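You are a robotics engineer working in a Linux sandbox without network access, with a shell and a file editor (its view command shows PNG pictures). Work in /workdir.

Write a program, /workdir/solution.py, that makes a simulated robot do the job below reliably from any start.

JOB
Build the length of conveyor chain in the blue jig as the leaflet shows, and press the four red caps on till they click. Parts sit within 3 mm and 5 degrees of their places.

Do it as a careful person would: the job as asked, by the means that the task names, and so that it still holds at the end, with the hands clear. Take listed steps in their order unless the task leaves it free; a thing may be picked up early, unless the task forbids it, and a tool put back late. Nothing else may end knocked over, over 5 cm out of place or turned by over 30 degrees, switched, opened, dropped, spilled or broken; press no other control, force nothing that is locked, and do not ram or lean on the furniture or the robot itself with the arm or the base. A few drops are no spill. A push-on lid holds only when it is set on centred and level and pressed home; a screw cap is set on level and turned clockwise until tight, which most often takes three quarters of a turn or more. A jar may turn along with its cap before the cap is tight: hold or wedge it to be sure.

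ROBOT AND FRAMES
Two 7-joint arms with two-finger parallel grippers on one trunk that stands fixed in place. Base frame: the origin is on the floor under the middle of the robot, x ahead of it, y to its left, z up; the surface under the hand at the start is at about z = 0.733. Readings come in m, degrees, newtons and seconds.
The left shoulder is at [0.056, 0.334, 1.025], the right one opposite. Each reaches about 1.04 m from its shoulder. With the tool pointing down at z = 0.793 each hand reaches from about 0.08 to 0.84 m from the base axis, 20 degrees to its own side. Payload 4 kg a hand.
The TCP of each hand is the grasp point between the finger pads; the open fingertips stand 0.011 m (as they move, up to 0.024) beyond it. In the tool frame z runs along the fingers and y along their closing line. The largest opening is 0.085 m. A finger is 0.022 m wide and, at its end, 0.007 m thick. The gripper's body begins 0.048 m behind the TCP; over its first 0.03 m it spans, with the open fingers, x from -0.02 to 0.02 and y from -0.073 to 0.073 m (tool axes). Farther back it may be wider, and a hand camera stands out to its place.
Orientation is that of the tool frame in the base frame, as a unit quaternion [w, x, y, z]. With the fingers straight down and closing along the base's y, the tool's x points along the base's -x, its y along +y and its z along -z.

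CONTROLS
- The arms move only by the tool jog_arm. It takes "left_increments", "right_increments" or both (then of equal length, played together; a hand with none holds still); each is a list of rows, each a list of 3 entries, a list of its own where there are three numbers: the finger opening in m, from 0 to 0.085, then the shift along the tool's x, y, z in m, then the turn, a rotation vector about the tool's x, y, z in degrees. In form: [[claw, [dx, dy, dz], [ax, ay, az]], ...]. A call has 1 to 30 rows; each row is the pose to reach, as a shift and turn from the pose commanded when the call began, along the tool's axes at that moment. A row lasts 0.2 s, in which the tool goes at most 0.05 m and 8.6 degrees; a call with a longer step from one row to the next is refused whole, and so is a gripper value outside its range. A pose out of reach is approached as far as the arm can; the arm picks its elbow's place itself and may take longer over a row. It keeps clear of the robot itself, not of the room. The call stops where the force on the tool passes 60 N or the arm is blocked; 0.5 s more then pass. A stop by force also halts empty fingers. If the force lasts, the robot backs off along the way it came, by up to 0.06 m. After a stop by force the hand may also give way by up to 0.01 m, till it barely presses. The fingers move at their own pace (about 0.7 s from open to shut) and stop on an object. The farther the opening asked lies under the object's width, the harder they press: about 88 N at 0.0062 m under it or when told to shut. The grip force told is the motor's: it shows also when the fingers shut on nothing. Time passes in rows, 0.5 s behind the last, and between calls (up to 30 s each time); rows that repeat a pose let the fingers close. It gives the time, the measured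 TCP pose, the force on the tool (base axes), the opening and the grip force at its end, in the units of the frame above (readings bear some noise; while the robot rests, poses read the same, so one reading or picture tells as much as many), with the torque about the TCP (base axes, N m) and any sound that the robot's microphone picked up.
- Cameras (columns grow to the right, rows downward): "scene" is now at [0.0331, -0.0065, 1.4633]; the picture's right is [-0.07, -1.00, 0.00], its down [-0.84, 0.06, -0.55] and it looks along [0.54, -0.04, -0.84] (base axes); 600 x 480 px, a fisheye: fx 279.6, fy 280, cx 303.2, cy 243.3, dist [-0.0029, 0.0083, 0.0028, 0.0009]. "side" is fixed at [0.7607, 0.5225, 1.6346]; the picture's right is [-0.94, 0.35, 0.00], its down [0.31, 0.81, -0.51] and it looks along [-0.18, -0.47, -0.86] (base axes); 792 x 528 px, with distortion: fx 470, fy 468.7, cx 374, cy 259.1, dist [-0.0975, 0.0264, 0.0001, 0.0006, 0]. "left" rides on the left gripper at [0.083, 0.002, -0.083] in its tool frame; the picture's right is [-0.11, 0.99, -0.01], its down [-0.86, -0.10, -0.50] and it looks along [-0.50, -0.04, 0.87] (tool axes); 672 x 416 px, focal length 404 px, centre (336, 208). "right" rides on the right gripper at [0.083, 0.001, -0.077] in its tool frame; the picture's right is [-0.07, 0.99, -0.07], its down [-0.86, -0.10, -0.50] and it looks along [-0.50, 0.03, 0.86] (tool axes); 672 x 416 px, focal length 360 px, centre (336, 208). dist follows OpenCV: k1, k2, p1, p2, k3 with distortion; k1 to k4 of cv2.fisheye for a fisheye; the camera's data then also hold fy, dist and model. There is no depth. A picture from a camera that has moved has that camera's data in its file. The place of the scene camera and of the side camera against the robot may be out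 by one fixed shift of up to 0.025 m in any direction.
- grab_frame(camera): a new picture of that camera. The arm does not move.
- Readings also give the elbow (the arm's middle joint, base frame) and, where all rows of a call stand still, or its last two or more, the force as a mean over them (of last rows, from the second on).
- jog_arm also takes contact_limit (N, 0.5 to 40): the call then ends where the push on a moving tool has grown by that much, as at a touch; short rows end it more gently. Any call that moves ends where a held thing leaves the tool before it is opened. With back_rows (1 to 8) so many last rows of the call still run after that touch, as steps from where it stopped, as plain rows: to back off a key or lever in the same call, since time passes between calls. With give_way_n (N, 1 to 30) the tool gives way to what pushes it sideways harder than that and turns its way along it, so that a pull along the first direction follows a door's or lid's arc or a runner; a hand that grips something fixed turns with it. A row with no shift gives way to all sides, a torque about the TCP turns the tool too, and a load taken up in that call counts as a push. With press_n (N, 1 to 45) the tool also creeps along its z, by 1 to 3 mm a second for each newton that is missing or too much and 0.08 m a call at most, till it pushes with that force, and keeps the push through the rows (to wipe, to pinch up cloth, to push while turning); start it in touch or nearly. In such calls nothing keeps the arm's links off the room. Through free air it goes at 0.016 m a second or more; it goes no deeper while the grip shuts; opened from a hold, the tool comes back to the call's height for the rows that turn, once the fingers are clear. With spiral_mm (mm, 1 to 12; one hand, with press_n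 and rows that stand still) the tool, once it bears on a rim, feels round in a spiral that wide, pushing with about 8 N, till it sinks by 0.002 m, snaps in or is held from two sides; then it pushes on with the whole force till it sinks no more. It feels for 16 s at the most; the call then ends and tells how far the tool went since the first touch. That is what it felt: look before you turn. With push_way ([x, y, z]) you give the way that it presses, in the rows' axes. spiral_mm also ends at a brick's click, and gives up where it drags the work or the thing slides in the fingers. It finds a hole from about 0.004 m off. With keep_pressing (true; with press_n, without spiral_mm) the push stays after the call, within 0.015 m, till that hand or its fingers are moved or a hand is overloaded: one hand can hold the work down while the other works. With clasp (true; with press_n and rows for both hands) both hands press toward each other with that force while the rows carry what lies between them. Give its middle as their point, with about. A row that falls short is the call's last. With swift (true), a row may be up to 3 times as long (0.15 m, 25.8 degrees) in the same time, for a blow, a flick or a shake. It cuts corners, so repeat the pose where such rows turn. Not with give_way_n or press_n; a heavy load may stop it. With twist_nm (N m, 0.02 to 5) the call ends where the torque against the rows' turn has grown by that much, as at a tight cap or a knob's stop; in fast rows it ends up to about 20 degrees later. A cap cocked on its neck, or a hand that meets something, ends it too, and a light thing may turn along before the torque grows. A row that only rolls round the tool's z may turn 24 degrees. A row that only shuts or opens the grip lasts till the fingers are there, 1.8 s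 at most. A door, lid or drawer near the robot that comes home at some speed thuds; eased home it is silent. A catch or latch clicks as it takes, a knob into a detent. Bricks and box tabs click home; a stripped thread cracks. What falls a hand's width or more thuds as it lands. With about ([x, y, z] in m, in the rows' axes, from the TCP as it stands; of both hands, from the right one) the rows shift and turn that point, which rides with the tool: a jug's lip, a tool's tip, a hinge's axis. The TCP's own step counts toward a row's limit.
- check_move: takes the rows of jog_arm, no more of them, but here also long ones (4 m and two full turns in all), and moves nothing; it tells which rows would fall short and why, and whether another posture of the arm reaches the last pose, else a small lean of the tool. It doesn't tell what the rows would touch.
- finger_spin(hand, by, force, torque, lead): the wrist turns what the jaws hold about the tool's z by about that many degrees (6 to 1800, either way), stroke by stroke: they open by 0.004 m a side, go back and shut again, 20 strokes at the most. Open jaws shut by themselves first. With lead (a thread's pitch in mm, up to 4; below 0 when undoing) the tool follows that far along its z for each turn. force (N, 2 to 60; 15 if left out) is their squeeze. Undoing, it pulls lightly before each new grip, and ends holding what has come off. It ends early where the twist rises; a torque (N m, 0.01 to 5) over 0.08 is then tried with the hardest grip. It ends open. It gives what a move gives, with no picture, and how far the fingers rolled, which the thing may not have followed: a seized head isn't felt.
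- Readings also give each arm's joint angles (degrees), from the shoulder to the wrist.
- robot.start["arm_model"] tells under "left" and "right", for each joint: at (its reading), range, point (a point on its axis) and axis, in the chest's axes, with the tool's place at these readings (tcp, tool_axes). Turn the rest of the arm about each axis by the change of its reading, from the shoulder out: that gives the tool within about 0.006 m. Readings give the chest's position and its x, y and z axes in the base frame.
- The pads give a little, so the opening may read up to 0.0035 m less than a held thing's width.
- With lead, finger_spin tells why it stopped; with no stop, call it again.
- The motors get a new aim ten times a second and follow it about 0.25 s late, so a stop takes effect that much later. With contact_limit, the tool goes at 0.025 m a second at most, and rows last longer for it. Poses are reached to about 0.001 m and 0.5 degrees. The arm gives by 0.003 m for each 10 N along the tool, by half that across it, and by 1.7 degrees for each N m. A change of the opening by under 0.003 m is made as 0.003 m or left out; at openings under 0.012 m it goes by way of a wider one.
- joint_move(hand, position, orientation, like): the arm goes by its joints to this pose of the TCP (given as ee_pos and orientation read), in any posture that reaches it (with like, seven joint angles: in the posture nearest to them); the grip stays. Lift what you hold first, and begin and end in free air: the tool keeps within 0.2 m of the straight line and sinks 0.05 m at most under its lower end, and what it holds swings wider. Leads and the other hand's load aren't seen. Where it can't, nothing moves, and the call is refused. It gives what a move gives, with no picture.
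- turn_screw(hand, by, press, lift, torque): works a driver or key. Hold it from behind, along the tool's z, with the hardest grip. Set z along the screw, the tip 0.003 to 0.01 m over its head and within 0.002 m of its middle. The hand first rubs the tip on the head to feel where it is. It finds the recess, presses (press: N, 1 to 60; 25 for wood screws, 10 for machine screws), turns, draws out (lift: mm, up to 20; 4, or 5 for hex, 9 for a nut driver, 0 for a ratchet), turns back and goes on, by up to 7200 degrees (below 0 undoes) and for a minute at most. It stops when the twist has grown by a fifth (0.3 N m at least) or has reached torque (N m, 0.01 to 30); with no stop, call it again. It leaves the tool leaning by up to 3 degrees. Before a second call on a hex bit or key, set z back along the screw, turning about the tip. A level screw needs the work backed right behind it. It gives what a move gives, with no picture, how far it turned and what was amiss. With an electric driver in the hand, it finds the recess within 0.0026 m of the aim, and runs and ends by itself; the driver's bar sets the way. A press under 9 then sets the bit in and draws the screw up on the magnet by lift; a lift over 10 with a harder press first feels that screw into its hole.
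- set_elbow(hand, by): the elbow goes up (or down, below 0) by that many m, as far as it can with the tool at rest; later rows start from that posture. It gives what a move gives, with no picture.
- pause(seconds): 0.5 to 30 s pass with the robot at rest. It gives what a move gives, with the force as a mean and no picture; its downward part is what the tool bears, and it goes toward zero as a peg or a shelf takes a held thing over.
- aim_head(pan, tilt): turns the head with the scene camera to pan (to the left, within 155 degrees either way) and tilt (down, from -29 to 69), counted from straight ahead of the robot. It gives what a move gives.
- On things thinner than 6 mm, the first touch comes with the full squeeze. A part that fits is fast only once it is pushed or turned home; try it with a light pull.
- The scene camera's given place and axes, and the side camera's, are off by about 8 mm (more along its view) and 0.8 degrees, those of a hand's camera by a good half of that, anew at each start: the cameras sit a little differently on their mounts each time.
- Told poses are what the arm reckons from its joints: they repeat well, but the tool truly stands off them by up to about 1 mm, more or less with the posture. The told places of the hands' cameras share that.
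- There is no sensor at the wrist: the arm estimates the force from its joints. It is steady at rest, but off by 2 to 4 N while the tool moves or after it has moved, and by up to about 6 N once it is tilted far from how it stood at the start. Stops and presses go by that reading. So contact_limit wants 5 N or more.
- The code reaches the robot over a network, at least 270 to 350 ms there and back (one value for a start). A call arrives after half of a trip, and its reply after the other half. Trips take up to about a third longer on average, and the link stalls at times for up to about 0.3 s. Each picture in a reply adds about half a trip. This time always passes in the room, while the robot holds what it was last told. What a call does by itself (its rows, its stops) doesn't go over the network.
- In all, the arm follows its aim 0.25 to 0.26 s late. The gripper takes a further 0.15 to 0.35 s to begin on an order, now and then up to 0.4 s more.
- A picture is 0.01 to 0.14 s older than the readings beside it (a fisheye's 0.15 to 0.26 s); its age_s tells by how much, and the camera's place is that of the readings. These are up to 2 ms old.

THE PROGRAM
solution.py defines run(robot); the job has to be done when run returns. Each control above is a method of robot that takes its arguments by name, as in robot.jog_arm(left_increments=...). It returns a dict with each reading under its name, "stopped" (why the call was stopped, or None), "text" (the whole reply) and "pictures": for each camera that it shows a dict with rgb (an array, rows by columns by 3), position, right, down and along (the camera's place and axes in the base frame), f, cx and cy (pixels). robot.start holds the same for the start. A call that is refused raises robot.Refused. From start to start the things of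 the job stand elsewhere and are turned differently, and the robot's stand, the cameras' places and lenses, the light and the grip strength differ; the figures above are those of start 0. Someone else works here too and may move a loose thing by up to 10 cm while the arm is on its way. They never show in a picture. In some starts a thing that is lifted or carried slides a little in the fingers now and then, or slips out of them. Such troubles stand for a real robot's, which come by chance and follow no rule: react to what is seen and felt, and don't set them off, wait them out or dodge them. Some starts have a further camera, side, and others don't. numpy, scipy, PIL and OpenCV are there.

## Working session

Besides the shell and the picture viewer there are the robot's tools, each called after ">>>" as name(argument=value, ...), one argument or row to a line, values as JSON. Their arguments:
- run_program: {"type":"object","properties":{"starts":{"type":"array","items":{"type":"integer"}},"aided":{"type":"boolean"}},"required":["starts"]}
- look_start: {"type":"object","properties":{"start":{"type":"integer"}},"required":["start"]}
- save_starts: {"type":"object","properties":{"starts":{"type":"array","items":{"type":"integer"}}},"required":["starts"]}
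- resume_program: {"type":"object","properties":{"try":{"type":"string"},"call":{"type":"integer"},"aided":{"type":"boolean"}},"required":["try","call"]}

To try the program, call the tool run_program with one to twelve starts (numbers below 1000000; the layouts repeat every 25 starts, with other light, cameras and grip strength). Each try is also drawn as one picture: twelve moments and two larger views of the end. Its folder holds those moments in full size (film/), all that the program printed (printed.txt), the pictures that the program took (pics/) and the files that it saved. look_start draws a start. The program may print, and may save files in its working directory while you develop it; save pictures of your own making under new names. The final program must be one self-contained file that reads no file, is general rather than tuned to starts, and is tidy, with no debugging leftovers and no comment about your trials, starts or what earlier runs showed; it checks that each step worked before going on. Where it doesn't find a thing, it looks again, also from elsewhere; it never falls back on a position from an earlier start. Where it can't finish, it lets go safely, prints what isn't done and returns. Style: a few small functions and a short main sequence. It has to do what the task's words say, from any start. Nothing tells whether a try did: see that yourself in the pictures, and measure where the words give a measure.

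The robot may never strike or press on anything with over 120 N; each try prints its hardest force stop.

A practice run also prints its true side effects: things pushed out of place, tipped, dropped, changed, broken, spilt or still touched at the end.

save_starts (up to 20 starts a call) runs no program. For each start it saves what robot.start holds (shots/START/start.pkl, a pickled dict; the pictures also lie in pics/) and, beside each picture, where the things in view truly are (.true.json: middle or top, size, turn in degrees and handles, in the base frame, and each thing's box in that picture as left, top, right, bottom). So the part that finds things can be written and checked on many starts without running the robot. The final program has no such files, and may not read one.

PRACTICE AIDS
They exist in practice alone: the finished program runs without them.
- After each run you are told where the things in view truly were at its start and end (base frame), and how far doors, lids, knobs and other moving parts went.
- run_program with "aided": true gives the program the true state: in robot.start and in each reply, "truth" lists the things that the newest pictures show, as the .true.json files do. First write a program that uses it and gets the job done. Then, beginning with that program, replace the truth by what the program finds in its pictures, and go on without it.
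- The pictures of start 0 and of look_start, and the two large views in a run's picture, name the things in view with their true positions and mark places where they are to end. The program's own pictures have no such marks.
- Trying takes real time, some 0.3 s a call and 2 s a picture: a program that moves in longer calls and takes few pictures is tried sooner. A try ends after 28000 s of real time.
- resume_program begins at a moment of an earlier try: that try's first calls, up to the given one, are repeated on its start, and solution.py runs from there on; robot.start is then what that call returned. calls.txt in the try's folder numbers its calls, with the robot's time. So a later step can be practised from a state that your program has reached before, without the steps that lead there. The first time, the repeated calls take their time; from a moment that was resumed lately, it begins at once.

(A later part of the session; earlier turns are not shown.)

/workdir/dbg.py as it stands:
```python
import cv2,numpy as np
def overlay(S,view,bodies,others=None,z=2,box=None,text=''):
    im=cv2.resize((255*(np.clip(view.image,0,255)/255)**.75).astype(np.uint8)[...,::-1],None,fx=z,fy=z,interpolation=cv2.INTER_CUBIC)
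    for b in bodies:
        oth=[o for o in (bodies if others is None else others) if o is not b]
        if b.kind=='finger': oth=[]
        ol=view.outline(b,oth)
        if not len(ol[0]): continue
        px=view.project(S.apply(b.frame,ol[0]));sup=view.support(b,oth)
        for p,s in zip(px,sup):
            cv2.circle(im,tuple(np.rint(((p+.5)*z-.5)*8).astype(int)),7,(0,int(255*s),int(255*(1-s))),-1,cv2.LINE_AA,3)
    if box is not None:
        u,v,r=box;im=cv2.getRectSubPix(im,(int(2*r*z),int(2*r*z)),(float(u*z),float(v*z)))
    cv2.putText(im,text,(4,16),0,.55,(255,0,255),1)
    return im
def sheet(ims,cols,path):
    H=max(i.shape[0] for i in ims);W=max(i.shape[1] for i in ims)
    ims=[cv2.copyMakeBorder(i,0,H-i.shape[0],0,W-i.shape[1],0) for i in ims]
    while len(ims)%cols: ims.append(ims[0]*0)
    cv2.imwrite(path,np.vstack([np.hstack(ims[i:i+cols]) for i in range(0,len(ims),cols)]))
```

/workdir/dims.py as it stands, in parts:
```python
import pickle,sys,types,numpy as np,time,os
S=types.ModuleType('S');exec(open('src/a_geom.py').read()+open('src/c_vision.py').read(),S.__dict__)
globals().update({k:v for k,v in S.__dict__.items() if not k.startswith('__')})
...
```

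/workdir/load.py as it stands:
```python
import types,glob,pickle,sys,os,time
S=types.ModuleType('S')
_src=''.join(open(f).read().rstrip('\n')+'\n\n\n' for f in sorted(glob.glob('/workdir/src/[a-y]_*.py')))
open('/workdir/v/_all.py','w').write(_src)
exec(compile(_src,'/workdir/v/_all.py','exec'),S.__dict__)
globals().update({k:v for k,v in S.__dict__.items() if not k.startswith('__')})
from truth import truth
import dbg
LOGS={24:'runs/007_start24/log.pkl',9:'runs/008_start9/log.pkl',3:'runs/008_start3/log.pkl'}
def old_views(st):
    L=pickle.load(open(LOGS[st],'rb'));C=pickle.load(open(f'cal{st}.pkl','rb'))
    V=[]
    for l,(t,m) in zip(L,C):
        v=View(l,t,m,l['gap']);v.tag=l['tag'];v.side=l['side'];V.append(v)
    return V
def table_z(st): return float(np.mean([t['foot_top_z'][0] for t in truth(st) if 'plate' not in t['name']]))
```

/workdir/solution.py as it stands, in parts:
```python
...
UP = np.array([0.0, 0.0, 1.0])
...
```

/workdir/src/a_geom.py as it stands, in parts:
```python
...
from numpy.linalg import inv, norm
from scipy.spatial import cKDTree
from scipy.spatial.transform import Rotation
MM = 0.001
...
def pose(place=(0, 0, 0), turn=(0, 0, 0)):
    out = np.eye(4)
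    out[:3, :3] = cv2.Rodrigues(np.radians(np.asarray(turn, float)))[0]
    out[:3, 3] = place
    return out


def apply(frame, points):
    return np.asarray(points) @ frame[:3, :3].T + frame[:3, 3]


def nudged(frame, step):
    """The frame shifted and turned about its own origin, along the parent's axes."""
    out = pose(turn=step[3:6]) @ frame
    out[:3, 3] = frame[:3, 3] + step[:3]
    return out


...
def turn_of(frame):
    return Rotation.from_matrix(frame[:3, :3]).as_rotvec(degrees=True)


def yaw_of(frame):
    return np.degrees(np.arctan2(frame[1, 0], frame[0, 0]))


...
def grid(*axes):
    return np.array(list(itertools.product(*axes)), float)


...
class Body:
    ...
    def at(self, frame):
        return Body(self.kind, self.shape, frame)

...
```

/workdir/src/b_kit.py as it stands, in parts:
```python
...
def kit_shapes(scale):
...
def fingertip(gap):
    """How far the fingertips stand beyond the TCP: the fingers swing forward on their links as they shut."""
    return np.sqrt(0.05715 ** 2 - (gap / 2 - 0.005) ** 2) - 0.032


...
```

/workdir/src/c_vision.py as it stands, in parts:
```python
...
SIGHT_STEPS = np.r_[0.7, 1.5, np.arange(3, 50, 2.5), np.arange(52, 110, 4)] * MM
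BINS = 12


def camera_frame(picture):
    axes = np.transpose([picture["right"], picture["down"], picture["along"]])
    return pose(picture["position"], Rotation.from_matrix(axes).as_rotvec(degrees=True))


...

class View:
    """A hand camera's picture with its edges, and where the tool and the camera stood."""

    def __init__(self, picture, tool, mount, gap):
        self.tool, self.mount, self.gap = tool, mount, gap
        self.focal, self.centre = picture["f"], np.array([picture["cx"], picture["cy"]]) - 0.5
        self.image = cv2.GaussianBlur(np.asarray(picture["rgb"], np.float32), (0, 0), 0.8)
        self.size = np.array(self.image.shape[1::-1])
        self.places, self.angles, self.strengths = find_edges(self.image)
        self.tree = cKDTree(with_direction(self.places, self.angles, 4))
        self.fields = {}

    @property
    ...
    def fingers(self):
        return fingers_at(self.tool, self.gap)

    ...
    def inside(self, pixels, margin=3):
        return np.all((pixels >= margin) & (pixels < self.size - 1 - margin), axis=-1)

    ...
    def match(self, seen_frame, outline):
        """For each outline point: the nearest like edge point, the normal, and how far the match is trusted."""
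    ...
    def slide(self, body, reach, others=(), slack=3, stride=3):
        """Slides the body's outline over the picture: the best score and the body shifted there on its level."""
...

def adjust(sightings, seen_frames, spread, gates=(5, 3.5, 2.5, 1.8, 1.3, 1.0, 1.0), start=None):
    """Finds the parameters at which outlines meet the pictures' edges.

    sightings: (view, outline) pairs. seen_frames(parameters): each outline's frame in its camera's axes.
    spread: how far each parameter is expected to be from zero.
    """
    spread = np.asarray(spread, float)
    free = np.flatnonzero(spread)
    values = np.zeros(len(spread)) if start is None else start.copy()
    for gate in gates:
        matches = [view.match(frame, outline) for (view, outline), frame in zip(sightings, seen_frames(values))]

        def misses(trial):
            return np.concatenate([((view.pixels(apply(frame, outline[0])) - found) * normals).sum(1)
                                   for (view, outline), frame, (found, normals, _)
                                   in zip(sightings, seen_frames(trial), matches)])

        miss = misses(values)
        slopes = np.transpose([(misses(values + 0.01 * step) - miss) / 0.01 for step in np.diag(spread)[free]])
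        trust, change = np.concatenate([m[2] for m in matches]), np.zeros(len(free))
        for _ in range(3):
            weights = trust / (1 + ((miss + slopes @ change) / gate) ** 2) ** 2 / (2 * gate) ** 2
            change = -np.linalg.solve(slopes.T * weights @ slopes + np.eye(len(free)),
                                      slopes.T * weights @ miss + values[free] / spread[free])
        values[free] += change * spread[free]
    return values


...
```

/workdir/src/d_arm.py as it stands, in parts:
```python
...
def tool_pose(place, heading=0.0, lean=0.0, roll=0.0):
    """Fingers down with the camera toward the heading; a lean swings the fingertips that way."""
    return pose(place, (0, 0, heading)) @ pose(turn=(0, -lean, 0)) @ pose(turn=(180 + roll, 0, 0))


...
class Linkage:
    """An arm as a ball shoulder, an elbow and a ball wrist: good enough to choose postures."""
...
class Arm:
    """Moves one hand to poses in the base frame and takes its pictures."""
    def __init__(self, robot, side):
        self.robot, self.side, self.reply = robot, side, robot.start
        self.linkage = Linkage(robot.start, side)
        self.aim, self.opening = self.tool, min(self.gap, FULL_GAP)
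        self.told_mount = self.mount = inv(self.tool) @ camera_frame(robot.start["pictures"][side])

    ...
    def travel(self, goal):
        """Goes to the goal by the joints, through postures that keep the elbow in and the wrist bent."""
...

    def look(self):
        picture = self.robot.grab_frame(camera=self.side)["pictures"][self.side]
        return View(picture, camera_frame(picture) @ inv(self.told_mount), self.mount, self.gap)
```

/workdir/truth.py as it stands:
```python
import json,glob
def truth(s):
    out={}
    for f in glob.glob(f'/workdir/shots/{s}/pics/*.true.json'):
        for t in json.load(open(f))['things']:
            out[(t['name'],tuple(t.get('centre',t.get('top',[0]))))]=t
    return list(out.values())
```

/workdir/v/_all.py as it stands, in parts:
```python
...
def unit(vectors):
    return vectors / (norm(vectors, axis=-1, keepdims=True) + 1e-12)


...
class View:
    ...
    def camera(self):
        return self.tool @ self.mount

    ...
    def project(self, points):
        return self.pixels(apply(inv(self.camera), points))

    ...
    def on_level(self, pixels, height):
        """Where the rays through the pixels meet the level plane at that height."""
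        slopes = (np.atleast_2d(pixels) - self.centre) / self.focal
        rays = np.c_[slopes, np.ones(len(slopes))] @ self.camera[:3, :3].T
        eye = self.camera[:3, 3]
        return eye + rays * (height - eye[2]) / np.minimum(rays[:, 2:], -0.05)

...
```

View /workdir/v/a.png

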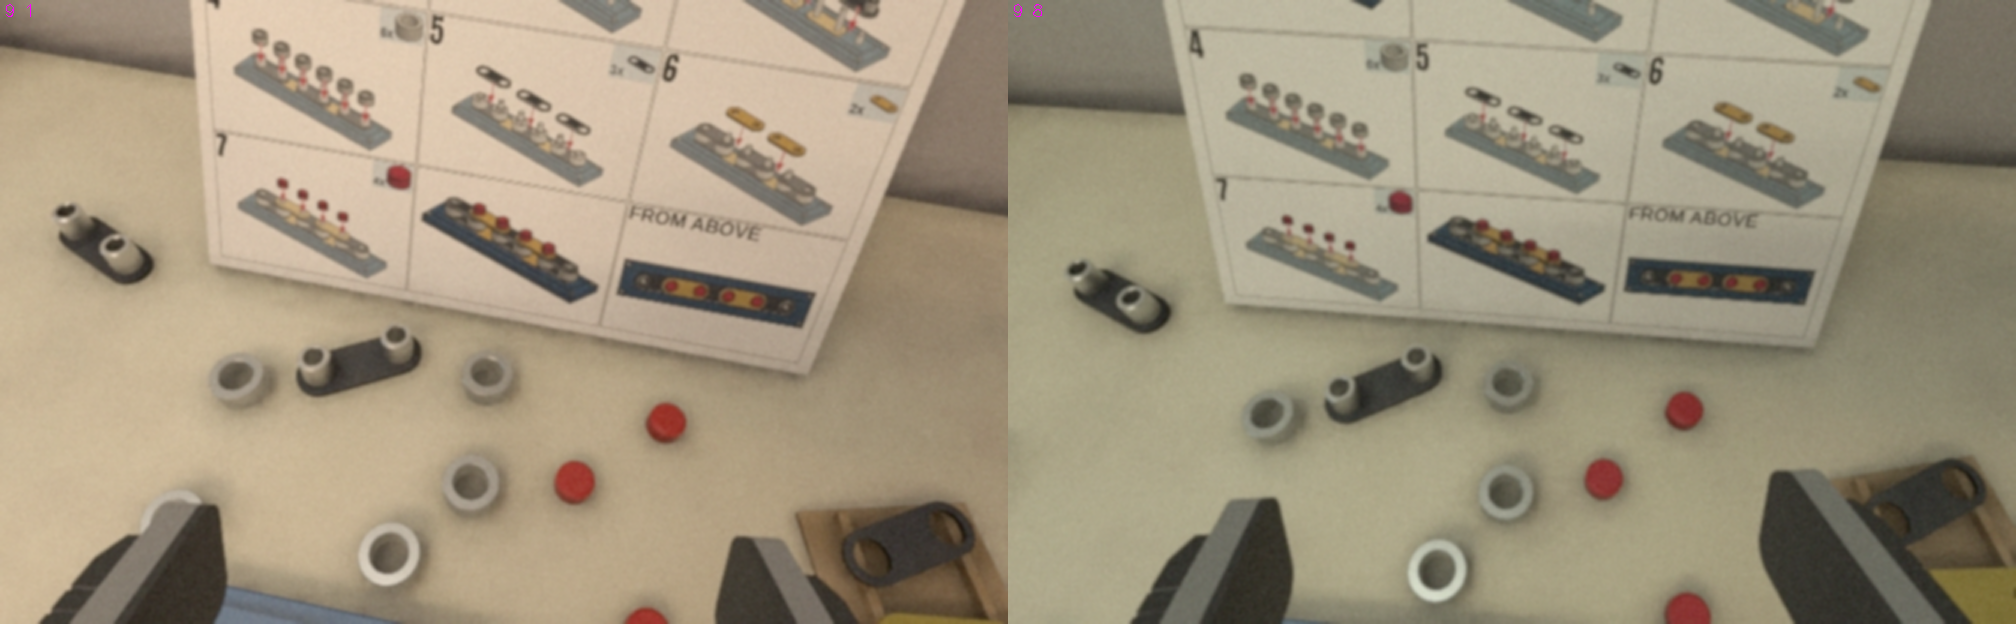

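```bash
cd /workdir && cat > t1.py <<'EOF'
from load import *
V=old_views(9);tz=table_z(9)
def tri(a,b,va,vb):
    A=np.zeros((3,3));B=np.zeros(3)
    for v,p in((va,a),(vb,b)):
        e=v.camera[:3,3];d=unit(v.on_level(np.array(p)/1.5,tz)[0]-e);M=np.eye(3)-np.outer(d,d);A+=M;B+=M@e
    return np.linalg.solve(A,B)-[0,0,tz]
for a,b in(((210,264),(1226,302)),((808,374),(1815,348)),((214,131),(1213,176)),((846,240),(1840,217)),((905,87),(1892,65)),((408,288),(1420,308)),((599,323),(1611,322))):
    print(tri(a,(b[0]-1008,b[1]),V[1],V[8]).round(4))
def top(v,c,z,r=.09,n=450):
    g=np.stack(np.meshgrid(np.linspace(r,-r,n),np.linspace(r,-r,n),indexing='ij'),-1)
    P=np.concatenate([g+c,np.full((n,n,1),z)],-1);px=v.project(P).astype(np.float32)
    im=cv2.remap(v.image,px[...,0],px[...,1],cv2.INTER_CUBIC)
    return (255*(np.clip(im,0,255)/255)**.7).astype(np.uint8)[...,::-1]
ims=[]
for st in (9,3,24):
    V=old_views(st);tz=table_z(st)
    P=np.array([t['centre'] for t in truth(st) if 'plate' in t['name']])
    for v in V:
        c=v.on_level(v.centre,tz+.017)[0]
        if norm(P-c,axis=1).min()<.03: ims.append(top(v,c[:2],tz+.015));print(st,v.camera[:3,3]-c)
ims.append(dbg.overlay(S,old_views(3)[1],[],z=.67))
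dbg.sheet(ims,4,'v/a.png')
for st in range(25):
    T=[t for t in truth(st) if 'plate' in t['name']];P=np.array([t['centre'][:2] for t in T]);c=P.mean(0);u,s,vt=np.linalg.svd(P-c);Q=(P-c)@vt.T;o=np.argsort(Q[:,0])
    a=np.degrees(np.arctan2(vt[1,1],vt[1,0]))
    if st<9:print(st,(Q[o]*1e3).round().astype(int).T.tolist(),[round((T[i]['yaw']-a+90)%180-90) for i in o])
EOF
python3 t1.py
```

```text
[ 0.8842  0.097  -0.0115]
[ 0.8047 -0.3437  0.0186]
[0.9262 0.0753 0.0858]
[ 0.8701 -0.3534  0.0834]
[ 0.9012 -0.3473  0.1784]
[ 0.8497 -0.0637  0.0228]
[ 0.8243 -0.198   0.0339]
9 [-0.01334322  0.00355365  0.2009441 ]
3 [-0.13348772 -0.0079441   0.39274329]
3 [ 0.00511616 -0.00450344  0.21235469]
3 [ 0.00552283 -0.00477964  0.2119478 ]
24 [-0.04826381  0.02496321  0.37568677]
0 [[-110, -55, -5, 60, 111], [0, -1, 2, -1, 0]] [23, -8, -1, 18, 7]
1 [[-130, -62, 0, 62, 131], [-1, -2, 6, -3, 0]] [5, -8, 3, -6, -6]
2 [[-118, -58, 1, 58, 116], [-3, 3, -1, 5, -4]] [-18, -11, 22, 11, -5]
3 [[-116, -61, 3, 59, 115], [2, -4, 3, -2, 1]] [0, 28, 34, -4, -6]
4 [[-122, -61, 0, 61, 122], [1, 0, -1, -2, 2]] [0, -4, -4, 0, 2]
5 [[-117, -64, 0, 63, 119], [-2, 2, 1, -1, 0]] [19, 27, 1, -6, 28]
6 [[-120, -59, -5, 58, 125], [1, 0, 0, -3, 2]] [8, 7, -24, 3, -31]
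7 [[-111, -56, -1, 55, 113], [1, -2, 3, -3, 1]] [4, 1, -18, 12, 3]
8 [[-110, -55, 1, 50, 114], [0, -1, 3, -1, 0]] [-10, -9, -4, -1, -15]
```

View /workdir/v/a.png

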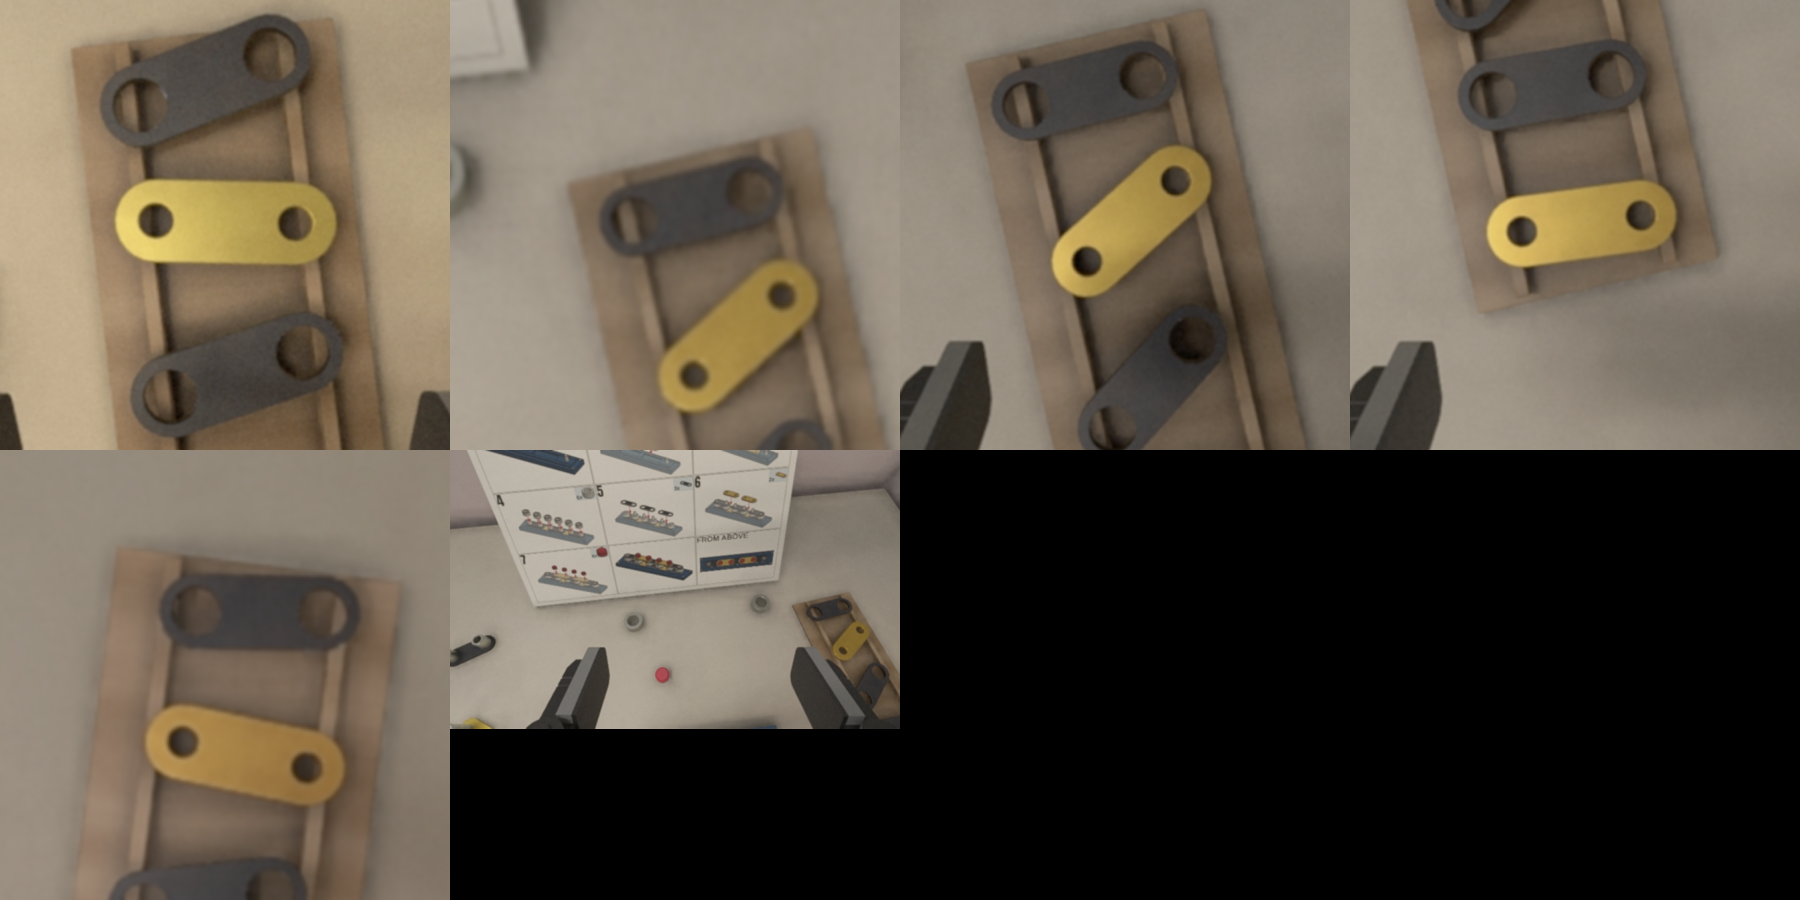

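```bash
cd /workdir && python3 - <<'EOF'
s=open('src/c_vision.py').read()
i=s.index('def adjust(')
s=s[:i].rstrip('\n')+'''

    def fitted(self, body, spread, others=()):
        """The body at the pose that suits the edges best; it may move by about `spread` (mm, degrees, own axes)."""
        free = np.diag(np.multiply(spread, [MM, MM, MM, 1, 1, 1]))[np.flatnonzero(spread)]
        seen, values = inv(self.camera) @ body.frame, np.zeros(len(free))

        def change(trial):
            return pose(*(trial @ free).reshape(2, 3))

        for gates in ((4, 3, 2.2, 1.6), (1.3, 1.0, 1.0)):
            outline = self.outline(body.at(body.frame @ change(values)), others)
            for gate in gates:
                found, normals, trust = self.match(seen @ change(values), outline)
                miss, *stepped = [((self.pixels(apply(seen @ change(trial), outline[0])) - found) * normals).sum(1)
                                  for trial in [values, *(values + 0.01 * np.eye(len(free)))]]
                slopes, step = (stepped - miss) / 0.01, 0 * values
                for _ in range(3):
                    weighted = slopes * trust / (1 + ((miss + step @ slopes) / gate) ** 2) ** 2 / (2 * gate) ** 2
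                    step = -np.linalg.solve(weighted @ slopes.T + np.eye(len(free)), weighted @ miss + values)
                values = values + step
        return body.at(body.frame @ change(values))
'''
s=s.replace('''class View:''','''def find_tints(image):
    """Names each pixel's colour, judged against the light table top."""
    light = image.sum(2)
    table = image[(light >= np.quantile(light, 0.7)) & (light <= np.quantile(light, 0.9))].mean(0)
    red, green, blue = np.moveaxis(np.log((image + 8) / (table + 8)), 2, 0)
    return np.select([(red - green > 0.5) & (green - blue < 0.45), green - blue > 0.4,
                      blue - red > 0.6, green < -0.6], [RED, YELLOW, BLUE, BLACK], PLAIN)


class View:''')
s=s.replace("BINS = 12\n","BINS = 12\nPLAIN, RED, YELLOW, BLUE, BLACK = range(5)\n")
s=s.replace("        self.fields = {}\n","        self.tints, self.fields = find_tints(self.image), {}\n")
open('src/c_vision.py','w').write(s)
s=open('src/b_kit.py').read().rstrip('\n')+'''


def hand_points(gap):
    """Points that fill the fingers, the gripper's body, the camera and the wrist, in the tool's frame."""
    def box(spacing, *limits):
        return grid(*(np.linspace(low, high, round((high - low) / spacing) + 1) for low, high in limits)) * MM

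    finger = np.vstack([box(6, (-11, 11), (0, 7), (-36, 0)), box(7, (-7.5, 7.5), (15, 15), (-36, -7)),
                        box(10, (-15, 15), (0, 30), (-65, -42))]) + (0, gap / 2, fingertip(gap))
    return np.vstack([finger, finger * (1, -1, 1), box(14, (-20, 20), (-70, 70), (-76, -48)),
                      box(22, (-42, 42), (-45, 45), (-140, -80)), box(22, (60, 108), (-24, 24), (-110, -66)),
                      box(45, (-48, 85), (-48, 48), (-190, -150)), box(48, (-48, 48), (-48, 48), (-330, -230))])
'''
open('src/b_kit.py','w').write(s)
EOF
cat > src/e_scene.py <<'EOF'
# ---------------------------------------------------------------- what stands on the table

def blue_patch(view, level):
    """The frame and the length of the blue patch that is most like the jig, or None."""
    patches = []
    for contour in cv2.findContours(np.uint8(view.tints == BLUE), cv2.RETR_EXTERNAL, cv2.CHAIN_APPROX_NONE)[0]:
        middle, sides, angle = cv2.minAreaRect(np.float32(view.on_level(contour[:, 0], level + 0.012)[:, :2]))
        if 0.28 < max(sides) < 0.4 and 0.055 < min(sides) < 0.1:
            patches.append((pose((*middle, level), (0, 0, (angle + 90 * np.argmax(sides)) % 180)), max(sides)))
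    return patches[0] if patches else None


def fit_jig(view, jig):
    """The jig where this view shows it, starting from a rough pose."""
    ray = jig.middle - view.camera[:3, 3]
    trials = [view.slide(jig.at(pose(share * ray) @ jig.frame @ pose(turn=(0, 0, turn))), 0.025)
              for share, turn in grid(np.linspace(-0.036, 0.036, 7), np.linspace(-2, 2, 5))]
    return view.fitted(max(trials, key=lambda trial: trial[0])[1], [10, 10, 10, 1, 1, 2])


class Calibration:
    """Finds the jig's pose, the kit's scale and how the cameras sit on the hands, from views of jig and fingers."""

    def __init__(self, arms, frame, scale):
        self.arms, self.frame, self.first_scale, self.marks = arms, frame, scale, []
        self.take(np.zeros(17))

    def take(self, values):
        for arm, step in zip(self.arms, values[5:].reshape(2, 6)):
            arm.mount = nudged(arm.told_mount, step * [4 * MM, 4 * MM, 4 * MM, 0.5, 0.5, 0.5])
        self.scale = self.first_scale + 0.05 * values[4]
        self.jig_frame = self.frame @ pose(0.015 * values[:3], (0, 0, 3 * values[3]))

    def misses(self, values):
        self.take(values)
        misses = [values]
        for arm, view, kind, points, pixels in self.marks:
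            view.mount = arm.mount
            places = apply(self.jig_frame, points * self.scale) if kind == "jig" else points
            misses.append((view.project(places) - pixels).ravel() / 0.7)
        return np.concatenate(misses)

    def add(self, arm, view):
        """Takes one more view into account; false if the jig does not show in it."""
        jig = fit_jig(view, Body("jig", kit_shapes(self.scale)["jig"], self.jig_frame))
        support = view.support(jig)
        if support.sum() < max(100, 0.3 * len(support)):
            return False
        points = view.outline(jig)[0][::len(support) // 10]
        self.marks.append((arm, view, "jig", points / self.scale, view.project(apply(jig.frame, points))))
        for finger in view.fingers:
            tip = np.array([[0, 0.008, 0.002]])
            seen = view.fitted(view.slide(finger, 0.008, stride=1)[1], [3, 3, 3, 0.3, 0.3, 0.3])
            self.marks.append((arm, view, "finger", apply(finger.frame, tip), view.project(apply(seen.frame, tip))))
        self.take(least_squares(self.misses, np.zeros(17), loss="soft_l1").x)
        return True
EOF
sed -i 's/^from scipy.spatial import cKDTree/from scipy.optimize import least_squares\nfrom scipy.spatial import cKDTree/' src/a_geom.py
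cat > t1.py <<'EOF'
from load import *
for st in (9,3,24):
    L=pickle.load(open(LOGS[st],'rb'));C=pickle.load(open(f'cal{st}.pkl','rb'));arms={}
    for sd in('left','right'):
        ms=[inv(pose(l['p'],Rotation.from_quat(l['quat']).as_rotvec(degrees=True)))@camera_frame(l) for l in L if l['side']==sd]
        m=pose(np.median([m[:3,3] for m in ms],0),np.median([turn_of(m) for m in ms],0));arms[sd]=types.SimpleNamespace(mount=m,told_mount=m,true=[c[1] for c,l in zip(C,L) if l['side']==sd][0])
    cal=None
    for l in L:
        if l['tag']!='jig':continue
        t=time.time();a=arms[l['side']];v=View(l,camera_frame(l)@inv(a.told_mount),a.mount,l['gap'])
        if cal is None:
            fr,ln=blue_patch(v,.733);cal=Calibration(list(arms.values()),fr,ln/.337)
        ok=cal.add(a,v)
        print(st,l['side'][0],ok,round(time.time()-t,1),round(cal.scale,4),cal.jig_frame[:3,3].round(4),round(yaw_of(cal.jig_frame),2),((a.mount-a.true)[:3,3]*1e3).round(1),turn_of(a.mount@inv(a.true)).round(2))
    print(table_z(st))
EOF
python3 t1.py
```

```text
9 r True 0.7 1.0814 [ 0.5976 -0.098   0.7285] 81.76 [-0.3  0.6 -0.7] [-0.14  0.06  0.24]
9 r True 0.7 1.0746 [ 0.5982 -0.0984  0.7305] 81.82 [-0.2  0.4 -0.7] [-0.17  0.24  0.15]
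9 r True 0.5 1.0737 [ 0.598  -0.098   0.7306] 81.98 [ 0.1  0.6 -0.4] [-0.03  0.1   0.09]
9 r True 0.6 1.0742 [ 0.5981 -0.0978  0.7306] 81.91 [ 0.1  0.7 -0.4] [-0.02  0.11  0.19]
9 l True 0.7 1.0736 [ 0.598  -0.0979  0.7307] 81.96 [-0.8 -0.1 -0.7] [-0.2   0.33  0.06]
9 l True 0.7 1.0753 [ 0.598  -0.0977  0.7305] 81.93 [-0.7 -0.2 -0.5] [-0.22  0.33  0.05]
9 l True 0.6 1.0731 [ 0.5974 -0.0977  0.731 ] 82.2 [-0.5 -0.4 -0.4] [-0.15  0.24 -0.17]
9 l True 0.7 1.0762 [ 0.5975 -0.0973  0.7304] 82.11 [-0.3 -0.2 -0.3] [-0.11  0.13 -0.03]
0.7300000000000001Traceback (most recent call last):
  File "/workdir/t1.py", line 12, in <module>
    fr,ln=blue_patch(v,.733);cal=Calibration(list(arms.values()),fr,ln/.337)
    ^^^^^
TypeError: cannot unpack non-iterable NoneType object
```

```bash
cd /workdir && cat >> dbg.py <<'EOF'
def tint(view):
    pal=np.array([[200,200,200],[0,0,255],[0,220,255],[255,80,0],[0,0,0]],np.uint8)
    return pal[view.tints]
EOF
cat > t2.py <<'EOF'
from load import *
ims=[]
for st,i in((3,2),(3,6),(24,0),(9,7)):
    v=old_views(st)[i];ims+=[dbg.overlay(S,v,[],z=1),dbg.tint(v)]
dbg.sheet([cv2.resize(i,None,fx=.7,fy=.7) for i in ims],4,'v/a.png')
EOF
python3 t2.py
```

```text
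(no output)
```

View /workdir/v/a.png

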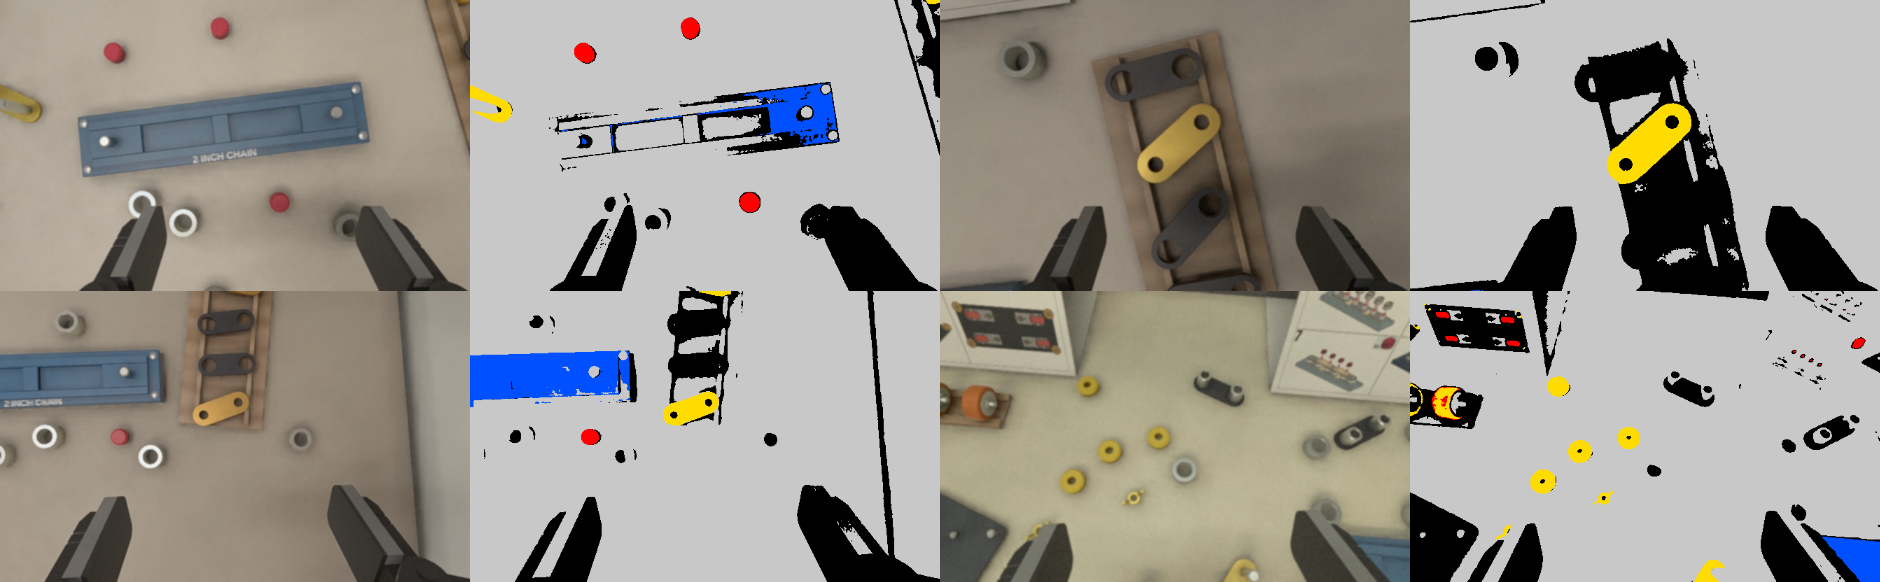

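```bash
cd /workdir && python3 - <<'EOF'
s=open('src/c_vision.py').read()
i=s.index('def find_tints');j=s.index('class View:')
s=s[:i]+'''def find_tints(image):
    """Each pixel's redness, yellowness and darkness, judged against the light table top."""
    light = image.sum(2)
    table = image[(light >= np.quantile(light, 0.7)) & (light <= np.quantile(light, 0.9))].mean(0)
    return np.log((image + 8) / (table + 8)) @ np.float32([[1, 0, 0], [-1, 1, -1], [0, -1, 0]])


'''+s[j:]
s=s.replace("PLAIN, RED, YELLOW, BLUE, BLACK = range(5)\n","")
open('src/c_vision.py','w').write(s)
s=open('src/e_scene.py').read()
i=s.index('def blue_patch');j=s.index('def fit_jig')
s=s[:i]+'''def blue_patch(view, level):
    """The frame and the length of a blue patch of the jig's size, or None."""
    for blueness in (0.5, 0.35, 0.25, 0.18):
        mask = np.uint8(view.tints[..., :2].sum(2) < -blueness)
        for contour in cv2.findContours(mask, cv2.RETR_EXTERNAL, cv2.CHAIN_APPROX_NONE)[0]:
            middle, sides, angle = cv2.minAreaRect(np.float32(view.on_level(contour[:, 0], level + 0.012)[:, :2]))
            if 0.29 < max(sides) < 0.39 and 3.8 * min(sides) < max(sides) < 5.5 * min(sides) \\
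                    and view.inside(contour, 1).all():
                return pose((*middle, level), (0, 0, (angle + 90 * np.argmax(sides)) % 180)), max(sides)
    return None


'''+s[j:]
open('src/e_scene.py','w').write(s)
EOF
python3 t1.py
```

```text
9 r True 0.6 1.0828 [ 0.5976 -0.0979  0.7281] 81.76 [-0.3  0.6 -0.7] [-0.14  0.06  0.24]
9 r True 0.6 1.0747 [ 0.5982 -0.0984  0.7305] 81.82 [-0.2  0.4 -0.7] [-0.17  0.24  0.15]
9 r True 0.5 1.0737 [ 0.598  -0.098   0.7306] 81.98 [ 0.1  0.6 -0.4] [-0.03  0.1   0.09]
9 r True 0.6 1.0742 [ 0.5981 -0.0978  0.7306] 81.9 [ 0.1  0.7 -0.4] [-0.02  0.11  0.19]
9 l True 0.7 1.0736 [ 0.598  -0.0979  0.7307] 81.96 [-0.8 -0.1 -0.7] [-0.2   0.33  0.06]
9 l True 0.7 1.0753 [ 0.598  -0.0977  0.7305] 81.93 [-0.7 -0.2 -0.5] [-0.22  0.33  0.05]
9 l True 0.6 1.0731 [ 0.5974 -0.0977  0.731 ] 82.2 [-0.5 -0.4 -0.4] [-0.15  0.24 -0.17]
9 l True 0.7 1.0762 [ 0.5975 -0.0973  0.7304] 82.11 [-0.3 -0.2 -0.3] [-0.11  0.13 -0.03]
0.7300000000000001
3 r True 0.6 0.9195 [ 0.5831 -0.0406  0.7355] 96.64 [0.4 0.1 0.1] [ 0.12 -0.2  -0.07]
3 r True 0.7 0.9343 [ 0.5843 -0.0401  0.7307] 96.63 [ 0.   0.2 -0.2] [ 0.14  0.02 -0.05]
3 r True 0.5 0.9342 [ 0.5843 -0.0402  0.7308] 96.61 [ 0.1  0.1 -0.3] [ 0.1   0.01 -0.04]
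3 r True 0.6 0.9339 [ 0.5843 -0.0402  0.731 ] 96.57 [ 0.   0.1 -0.3] [ 0.1   0.05 -0.01]
3 l True 0.7 0.9339 [ 0.5843 -0.0402  0.731 ] 96.55 [ 0.1  0.3 -0.2] [0.1  0.03 0.04]
3 l True 0.7 0.9337 [ 0.5844 -0.0403  0.7309] 96.53 [ 0.1  0.2 -0.3] [0.11 0.07 0.04]
3 l True 0.5 0.932 [ 0.5841 -0.0406  0.731 ] 96.61 [ 0.1  0.  -0.2] [ 0.07  0.   -0.06]
3 l True 0.6 0.9327 [ 0.5841 -0.0405  0.7308] 96.59 [ 0.2  0.1 -0.2] [ 0.05 -0.04 -0.03]
0.731
24 r True 0.6 1.0117 [ 0.6069 -0.0448  0.733 ] 90.64 [-0.3  0.  -0.5] [-0.    0.26 -0.01]
24 r True 0.6 0.9896 [ 0.6059 -0.0449  0.7402] 90.62 [-0.2  0.4 -0.5] [0.16 0.19 0.09]
24 r True 0.6 0.9909 [ 0.6057 -0.0448  0.7399] 90.67 [-0.1  0.3 -0.4] [0.16 0.14 0.03]
24 r True 0.5 0.9909 [ 0.6058 -0.0448  0.7399] 90.67 [-0.2  0.3 -0.4] [0.16 0.17 0.03]
24 r True 0.4 0.9903 [ 0.6057 -0.045   0.7398] 90.64 [-0.1  0.2 -0.2] [0.08 0.09 0.03]
24 r True 0.7 0.9902 [ 0.6057 -0.0451  0.7398] 90.64 [-0.1  0.1 -0.1] [0.06 0.06 0.01]
24 r True 0.5 0.9904 [ 0.6057 -0.0451  0.7398] 90.63 [-0.   0.1 -0.1] [0.06 0.06 0.02]
24 l True 0.7 0.9901 [ 0.6057 -0.0451  0.7398] 90.63 [ 0.3 -0.1  0.2] [-0.03 -0.01 -0.01]
24 l True 0.7 0.99 [ 0.6058 -0.0451  0.7397] 90.62 [ 0.1 -0.  -0.1] [-0.01  0.04  0.  ]
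24 l True 0.8 0.9898 [ 0.6058 -0.0451  0.7397] 90.61 [ 0.  -0.  -0.1] [-0.02  0.04  0.01]
24 l True 0.8 0.9894 [ 0.6058 -0.0452  0.7397] 90.62 [ 0.  -0.  -0.1] [-0.02  0.04  0.  ]
24 l True 0.6 0.9886 [ 0.6056 -0.0453  0.7398] 90.68 [ 0.1 -0.2  0.1] [-0.04 -0.04 -0.05]
24 l True 0.8 0.9897 [ 0.6056 -0.0451  0.7395] 90.65 [ 0.2 -0.1  0.1] [-0.01 -0.09 -0.02]
24 l True 0.7 0.9897 [ 0.6056 -0.0451  0.7395] 90.66 [ 0.3 -0.1  0.2] [-0.   -0.11 -0.03]
0.7392727272727272
```

```bash
cd /workdir && python3 - <<'EOF'
s=open('src/d_arm.py').read().rstrip('\n')+'\n'
s=s.replace('''        self.linkage = Linkage(robot.start, side)
''','''        self.outward = 1 if side == "left" else -1
        self.linkage = Linkage(robot.start, side)
''')
s=s.replace('''    def look(self):
''','''    def park(self):
        self.travel(tool_pose((0.38, 0.05 + 0.37 * self.outward, 1.02)))

    def viewpoints(self, target, distance, heading, lean):
        """Reachable tool poses whose camera faces the target, those nearest to the heading and lean first."""
        angles = grid(np.arange(-135, 136, 15), np.arange(0, 66, 5))
        sight = apply(self.mount, UP * distance)
        tools = np.array([tool_pose(target, *pair) for pair in angles]) @ pose(-sight)
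        strain = self.linkage.strain(tools)
        order = np.argsort(5 * strain + (((angles - (heading, lean)) / (70, 25)) ** 2).sum(1))
        return tools[order[strain[order] < 1]]

    def look(self):
        self.reply = self.robot.pause(seconds=0.5)
''')
open('src/d_arm.py','w').write(s)
EOF
cat > dev.py <<'EOF'


# ---- development only
import pickle as _pk, time as _tm
_LOG=[];_look=Arm.look;_T0=_tm.time()
def _mylook(self):
    g=self.robot.grab_frame;box={}
    def gf(**k):
        o=g(**k);box.update(o['pictures'][self.side]);return o
    self.robot.grab_frame=gf
    v=_look(self);self.robot.grab_frame=g;box.pop('rgb')
    v.no=sum(e['t']=='view' for e in _LOG)
    _LOG.append(dict(t='view',pic=box,side=self.side,tool=v.tool,mount=v.mount,told=self.told_mount,gap=v.gap,clock=self.reply['clock'],no=v.no))
    return v
Arm.look=_mylook
_run=run
def run(robot):
    try: _run(robot)
    finally:
        _pk.dump(_LOG,open('log.pkl','wb'));print('real',round(_tm.time()-_T0),'cpu',round(_tm.process_time()))
EOF
cat > survey_main.py <<'EOF'
def run(robot):
    arms=[Arm(robot,s) for s in('left','right')];cal=None
    arms[0].park()
    def look(arm,*a):
        arm.travel(arm.viewpoints(*a)[0]);return arm.look()
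    for arm in arms[::-1]:
        o=arm.outward
        v=look(arm,(0.58,-0.03,.733),.4,0,30)
        if cal is None:
            fr,ln=blue_patch(v,.733);cal=Calibration(arms,fr,ln/.337)
        ok=[cal.add(arm,v)];J=cal.jig_frame[:3,3]
        ok+=[cal.add(arm,look(arm,J+(0,.04*o,.015),.22,-80*o,15))]
        ok+=[cal.add(arm,look(arm,J+(-.01,.02*o,.015),.23,10*o,45))]
        if o>0: look(arm,(.85,J[1],J[2]),.47,0,55)
        look(arm,(.8,.27*o-.03,J[2]),.42,0,45)
        look(arm,(.46,.25*o-.02,J[2]),.42,0,15)
        arm.park();print(ok,arm.reply['clock'])
    _LOG.append(dict(t='cal',jig=cal.jig_frame,scale=cal.scale,mounts={a.side:a.mount for a in arms}))
EOF
cat > build.sh <<'EOF'
#!/bin/bash
# build.sh [extra files...] -> solution.py
cd /workdir; python3 - "$@" <<'PY'
import glob,sys
src='\n\n\n'.join(open(f).read().strip('\n') for f in sorted(glob.glob('src/[a-y]_*.py'))+sys.argv[1:])+'\n'
compile(src,'solution.py','exec');open('solution.py','w').write(src);print(src.count('\n'),'lines')
PY
EOF
chmod +x build.sh; ./build.sh survey_main.py dev.py; df -h . | tail -1
```

```text
628 lines
/dev/vda        252G  1.7G   80G   3% /
```

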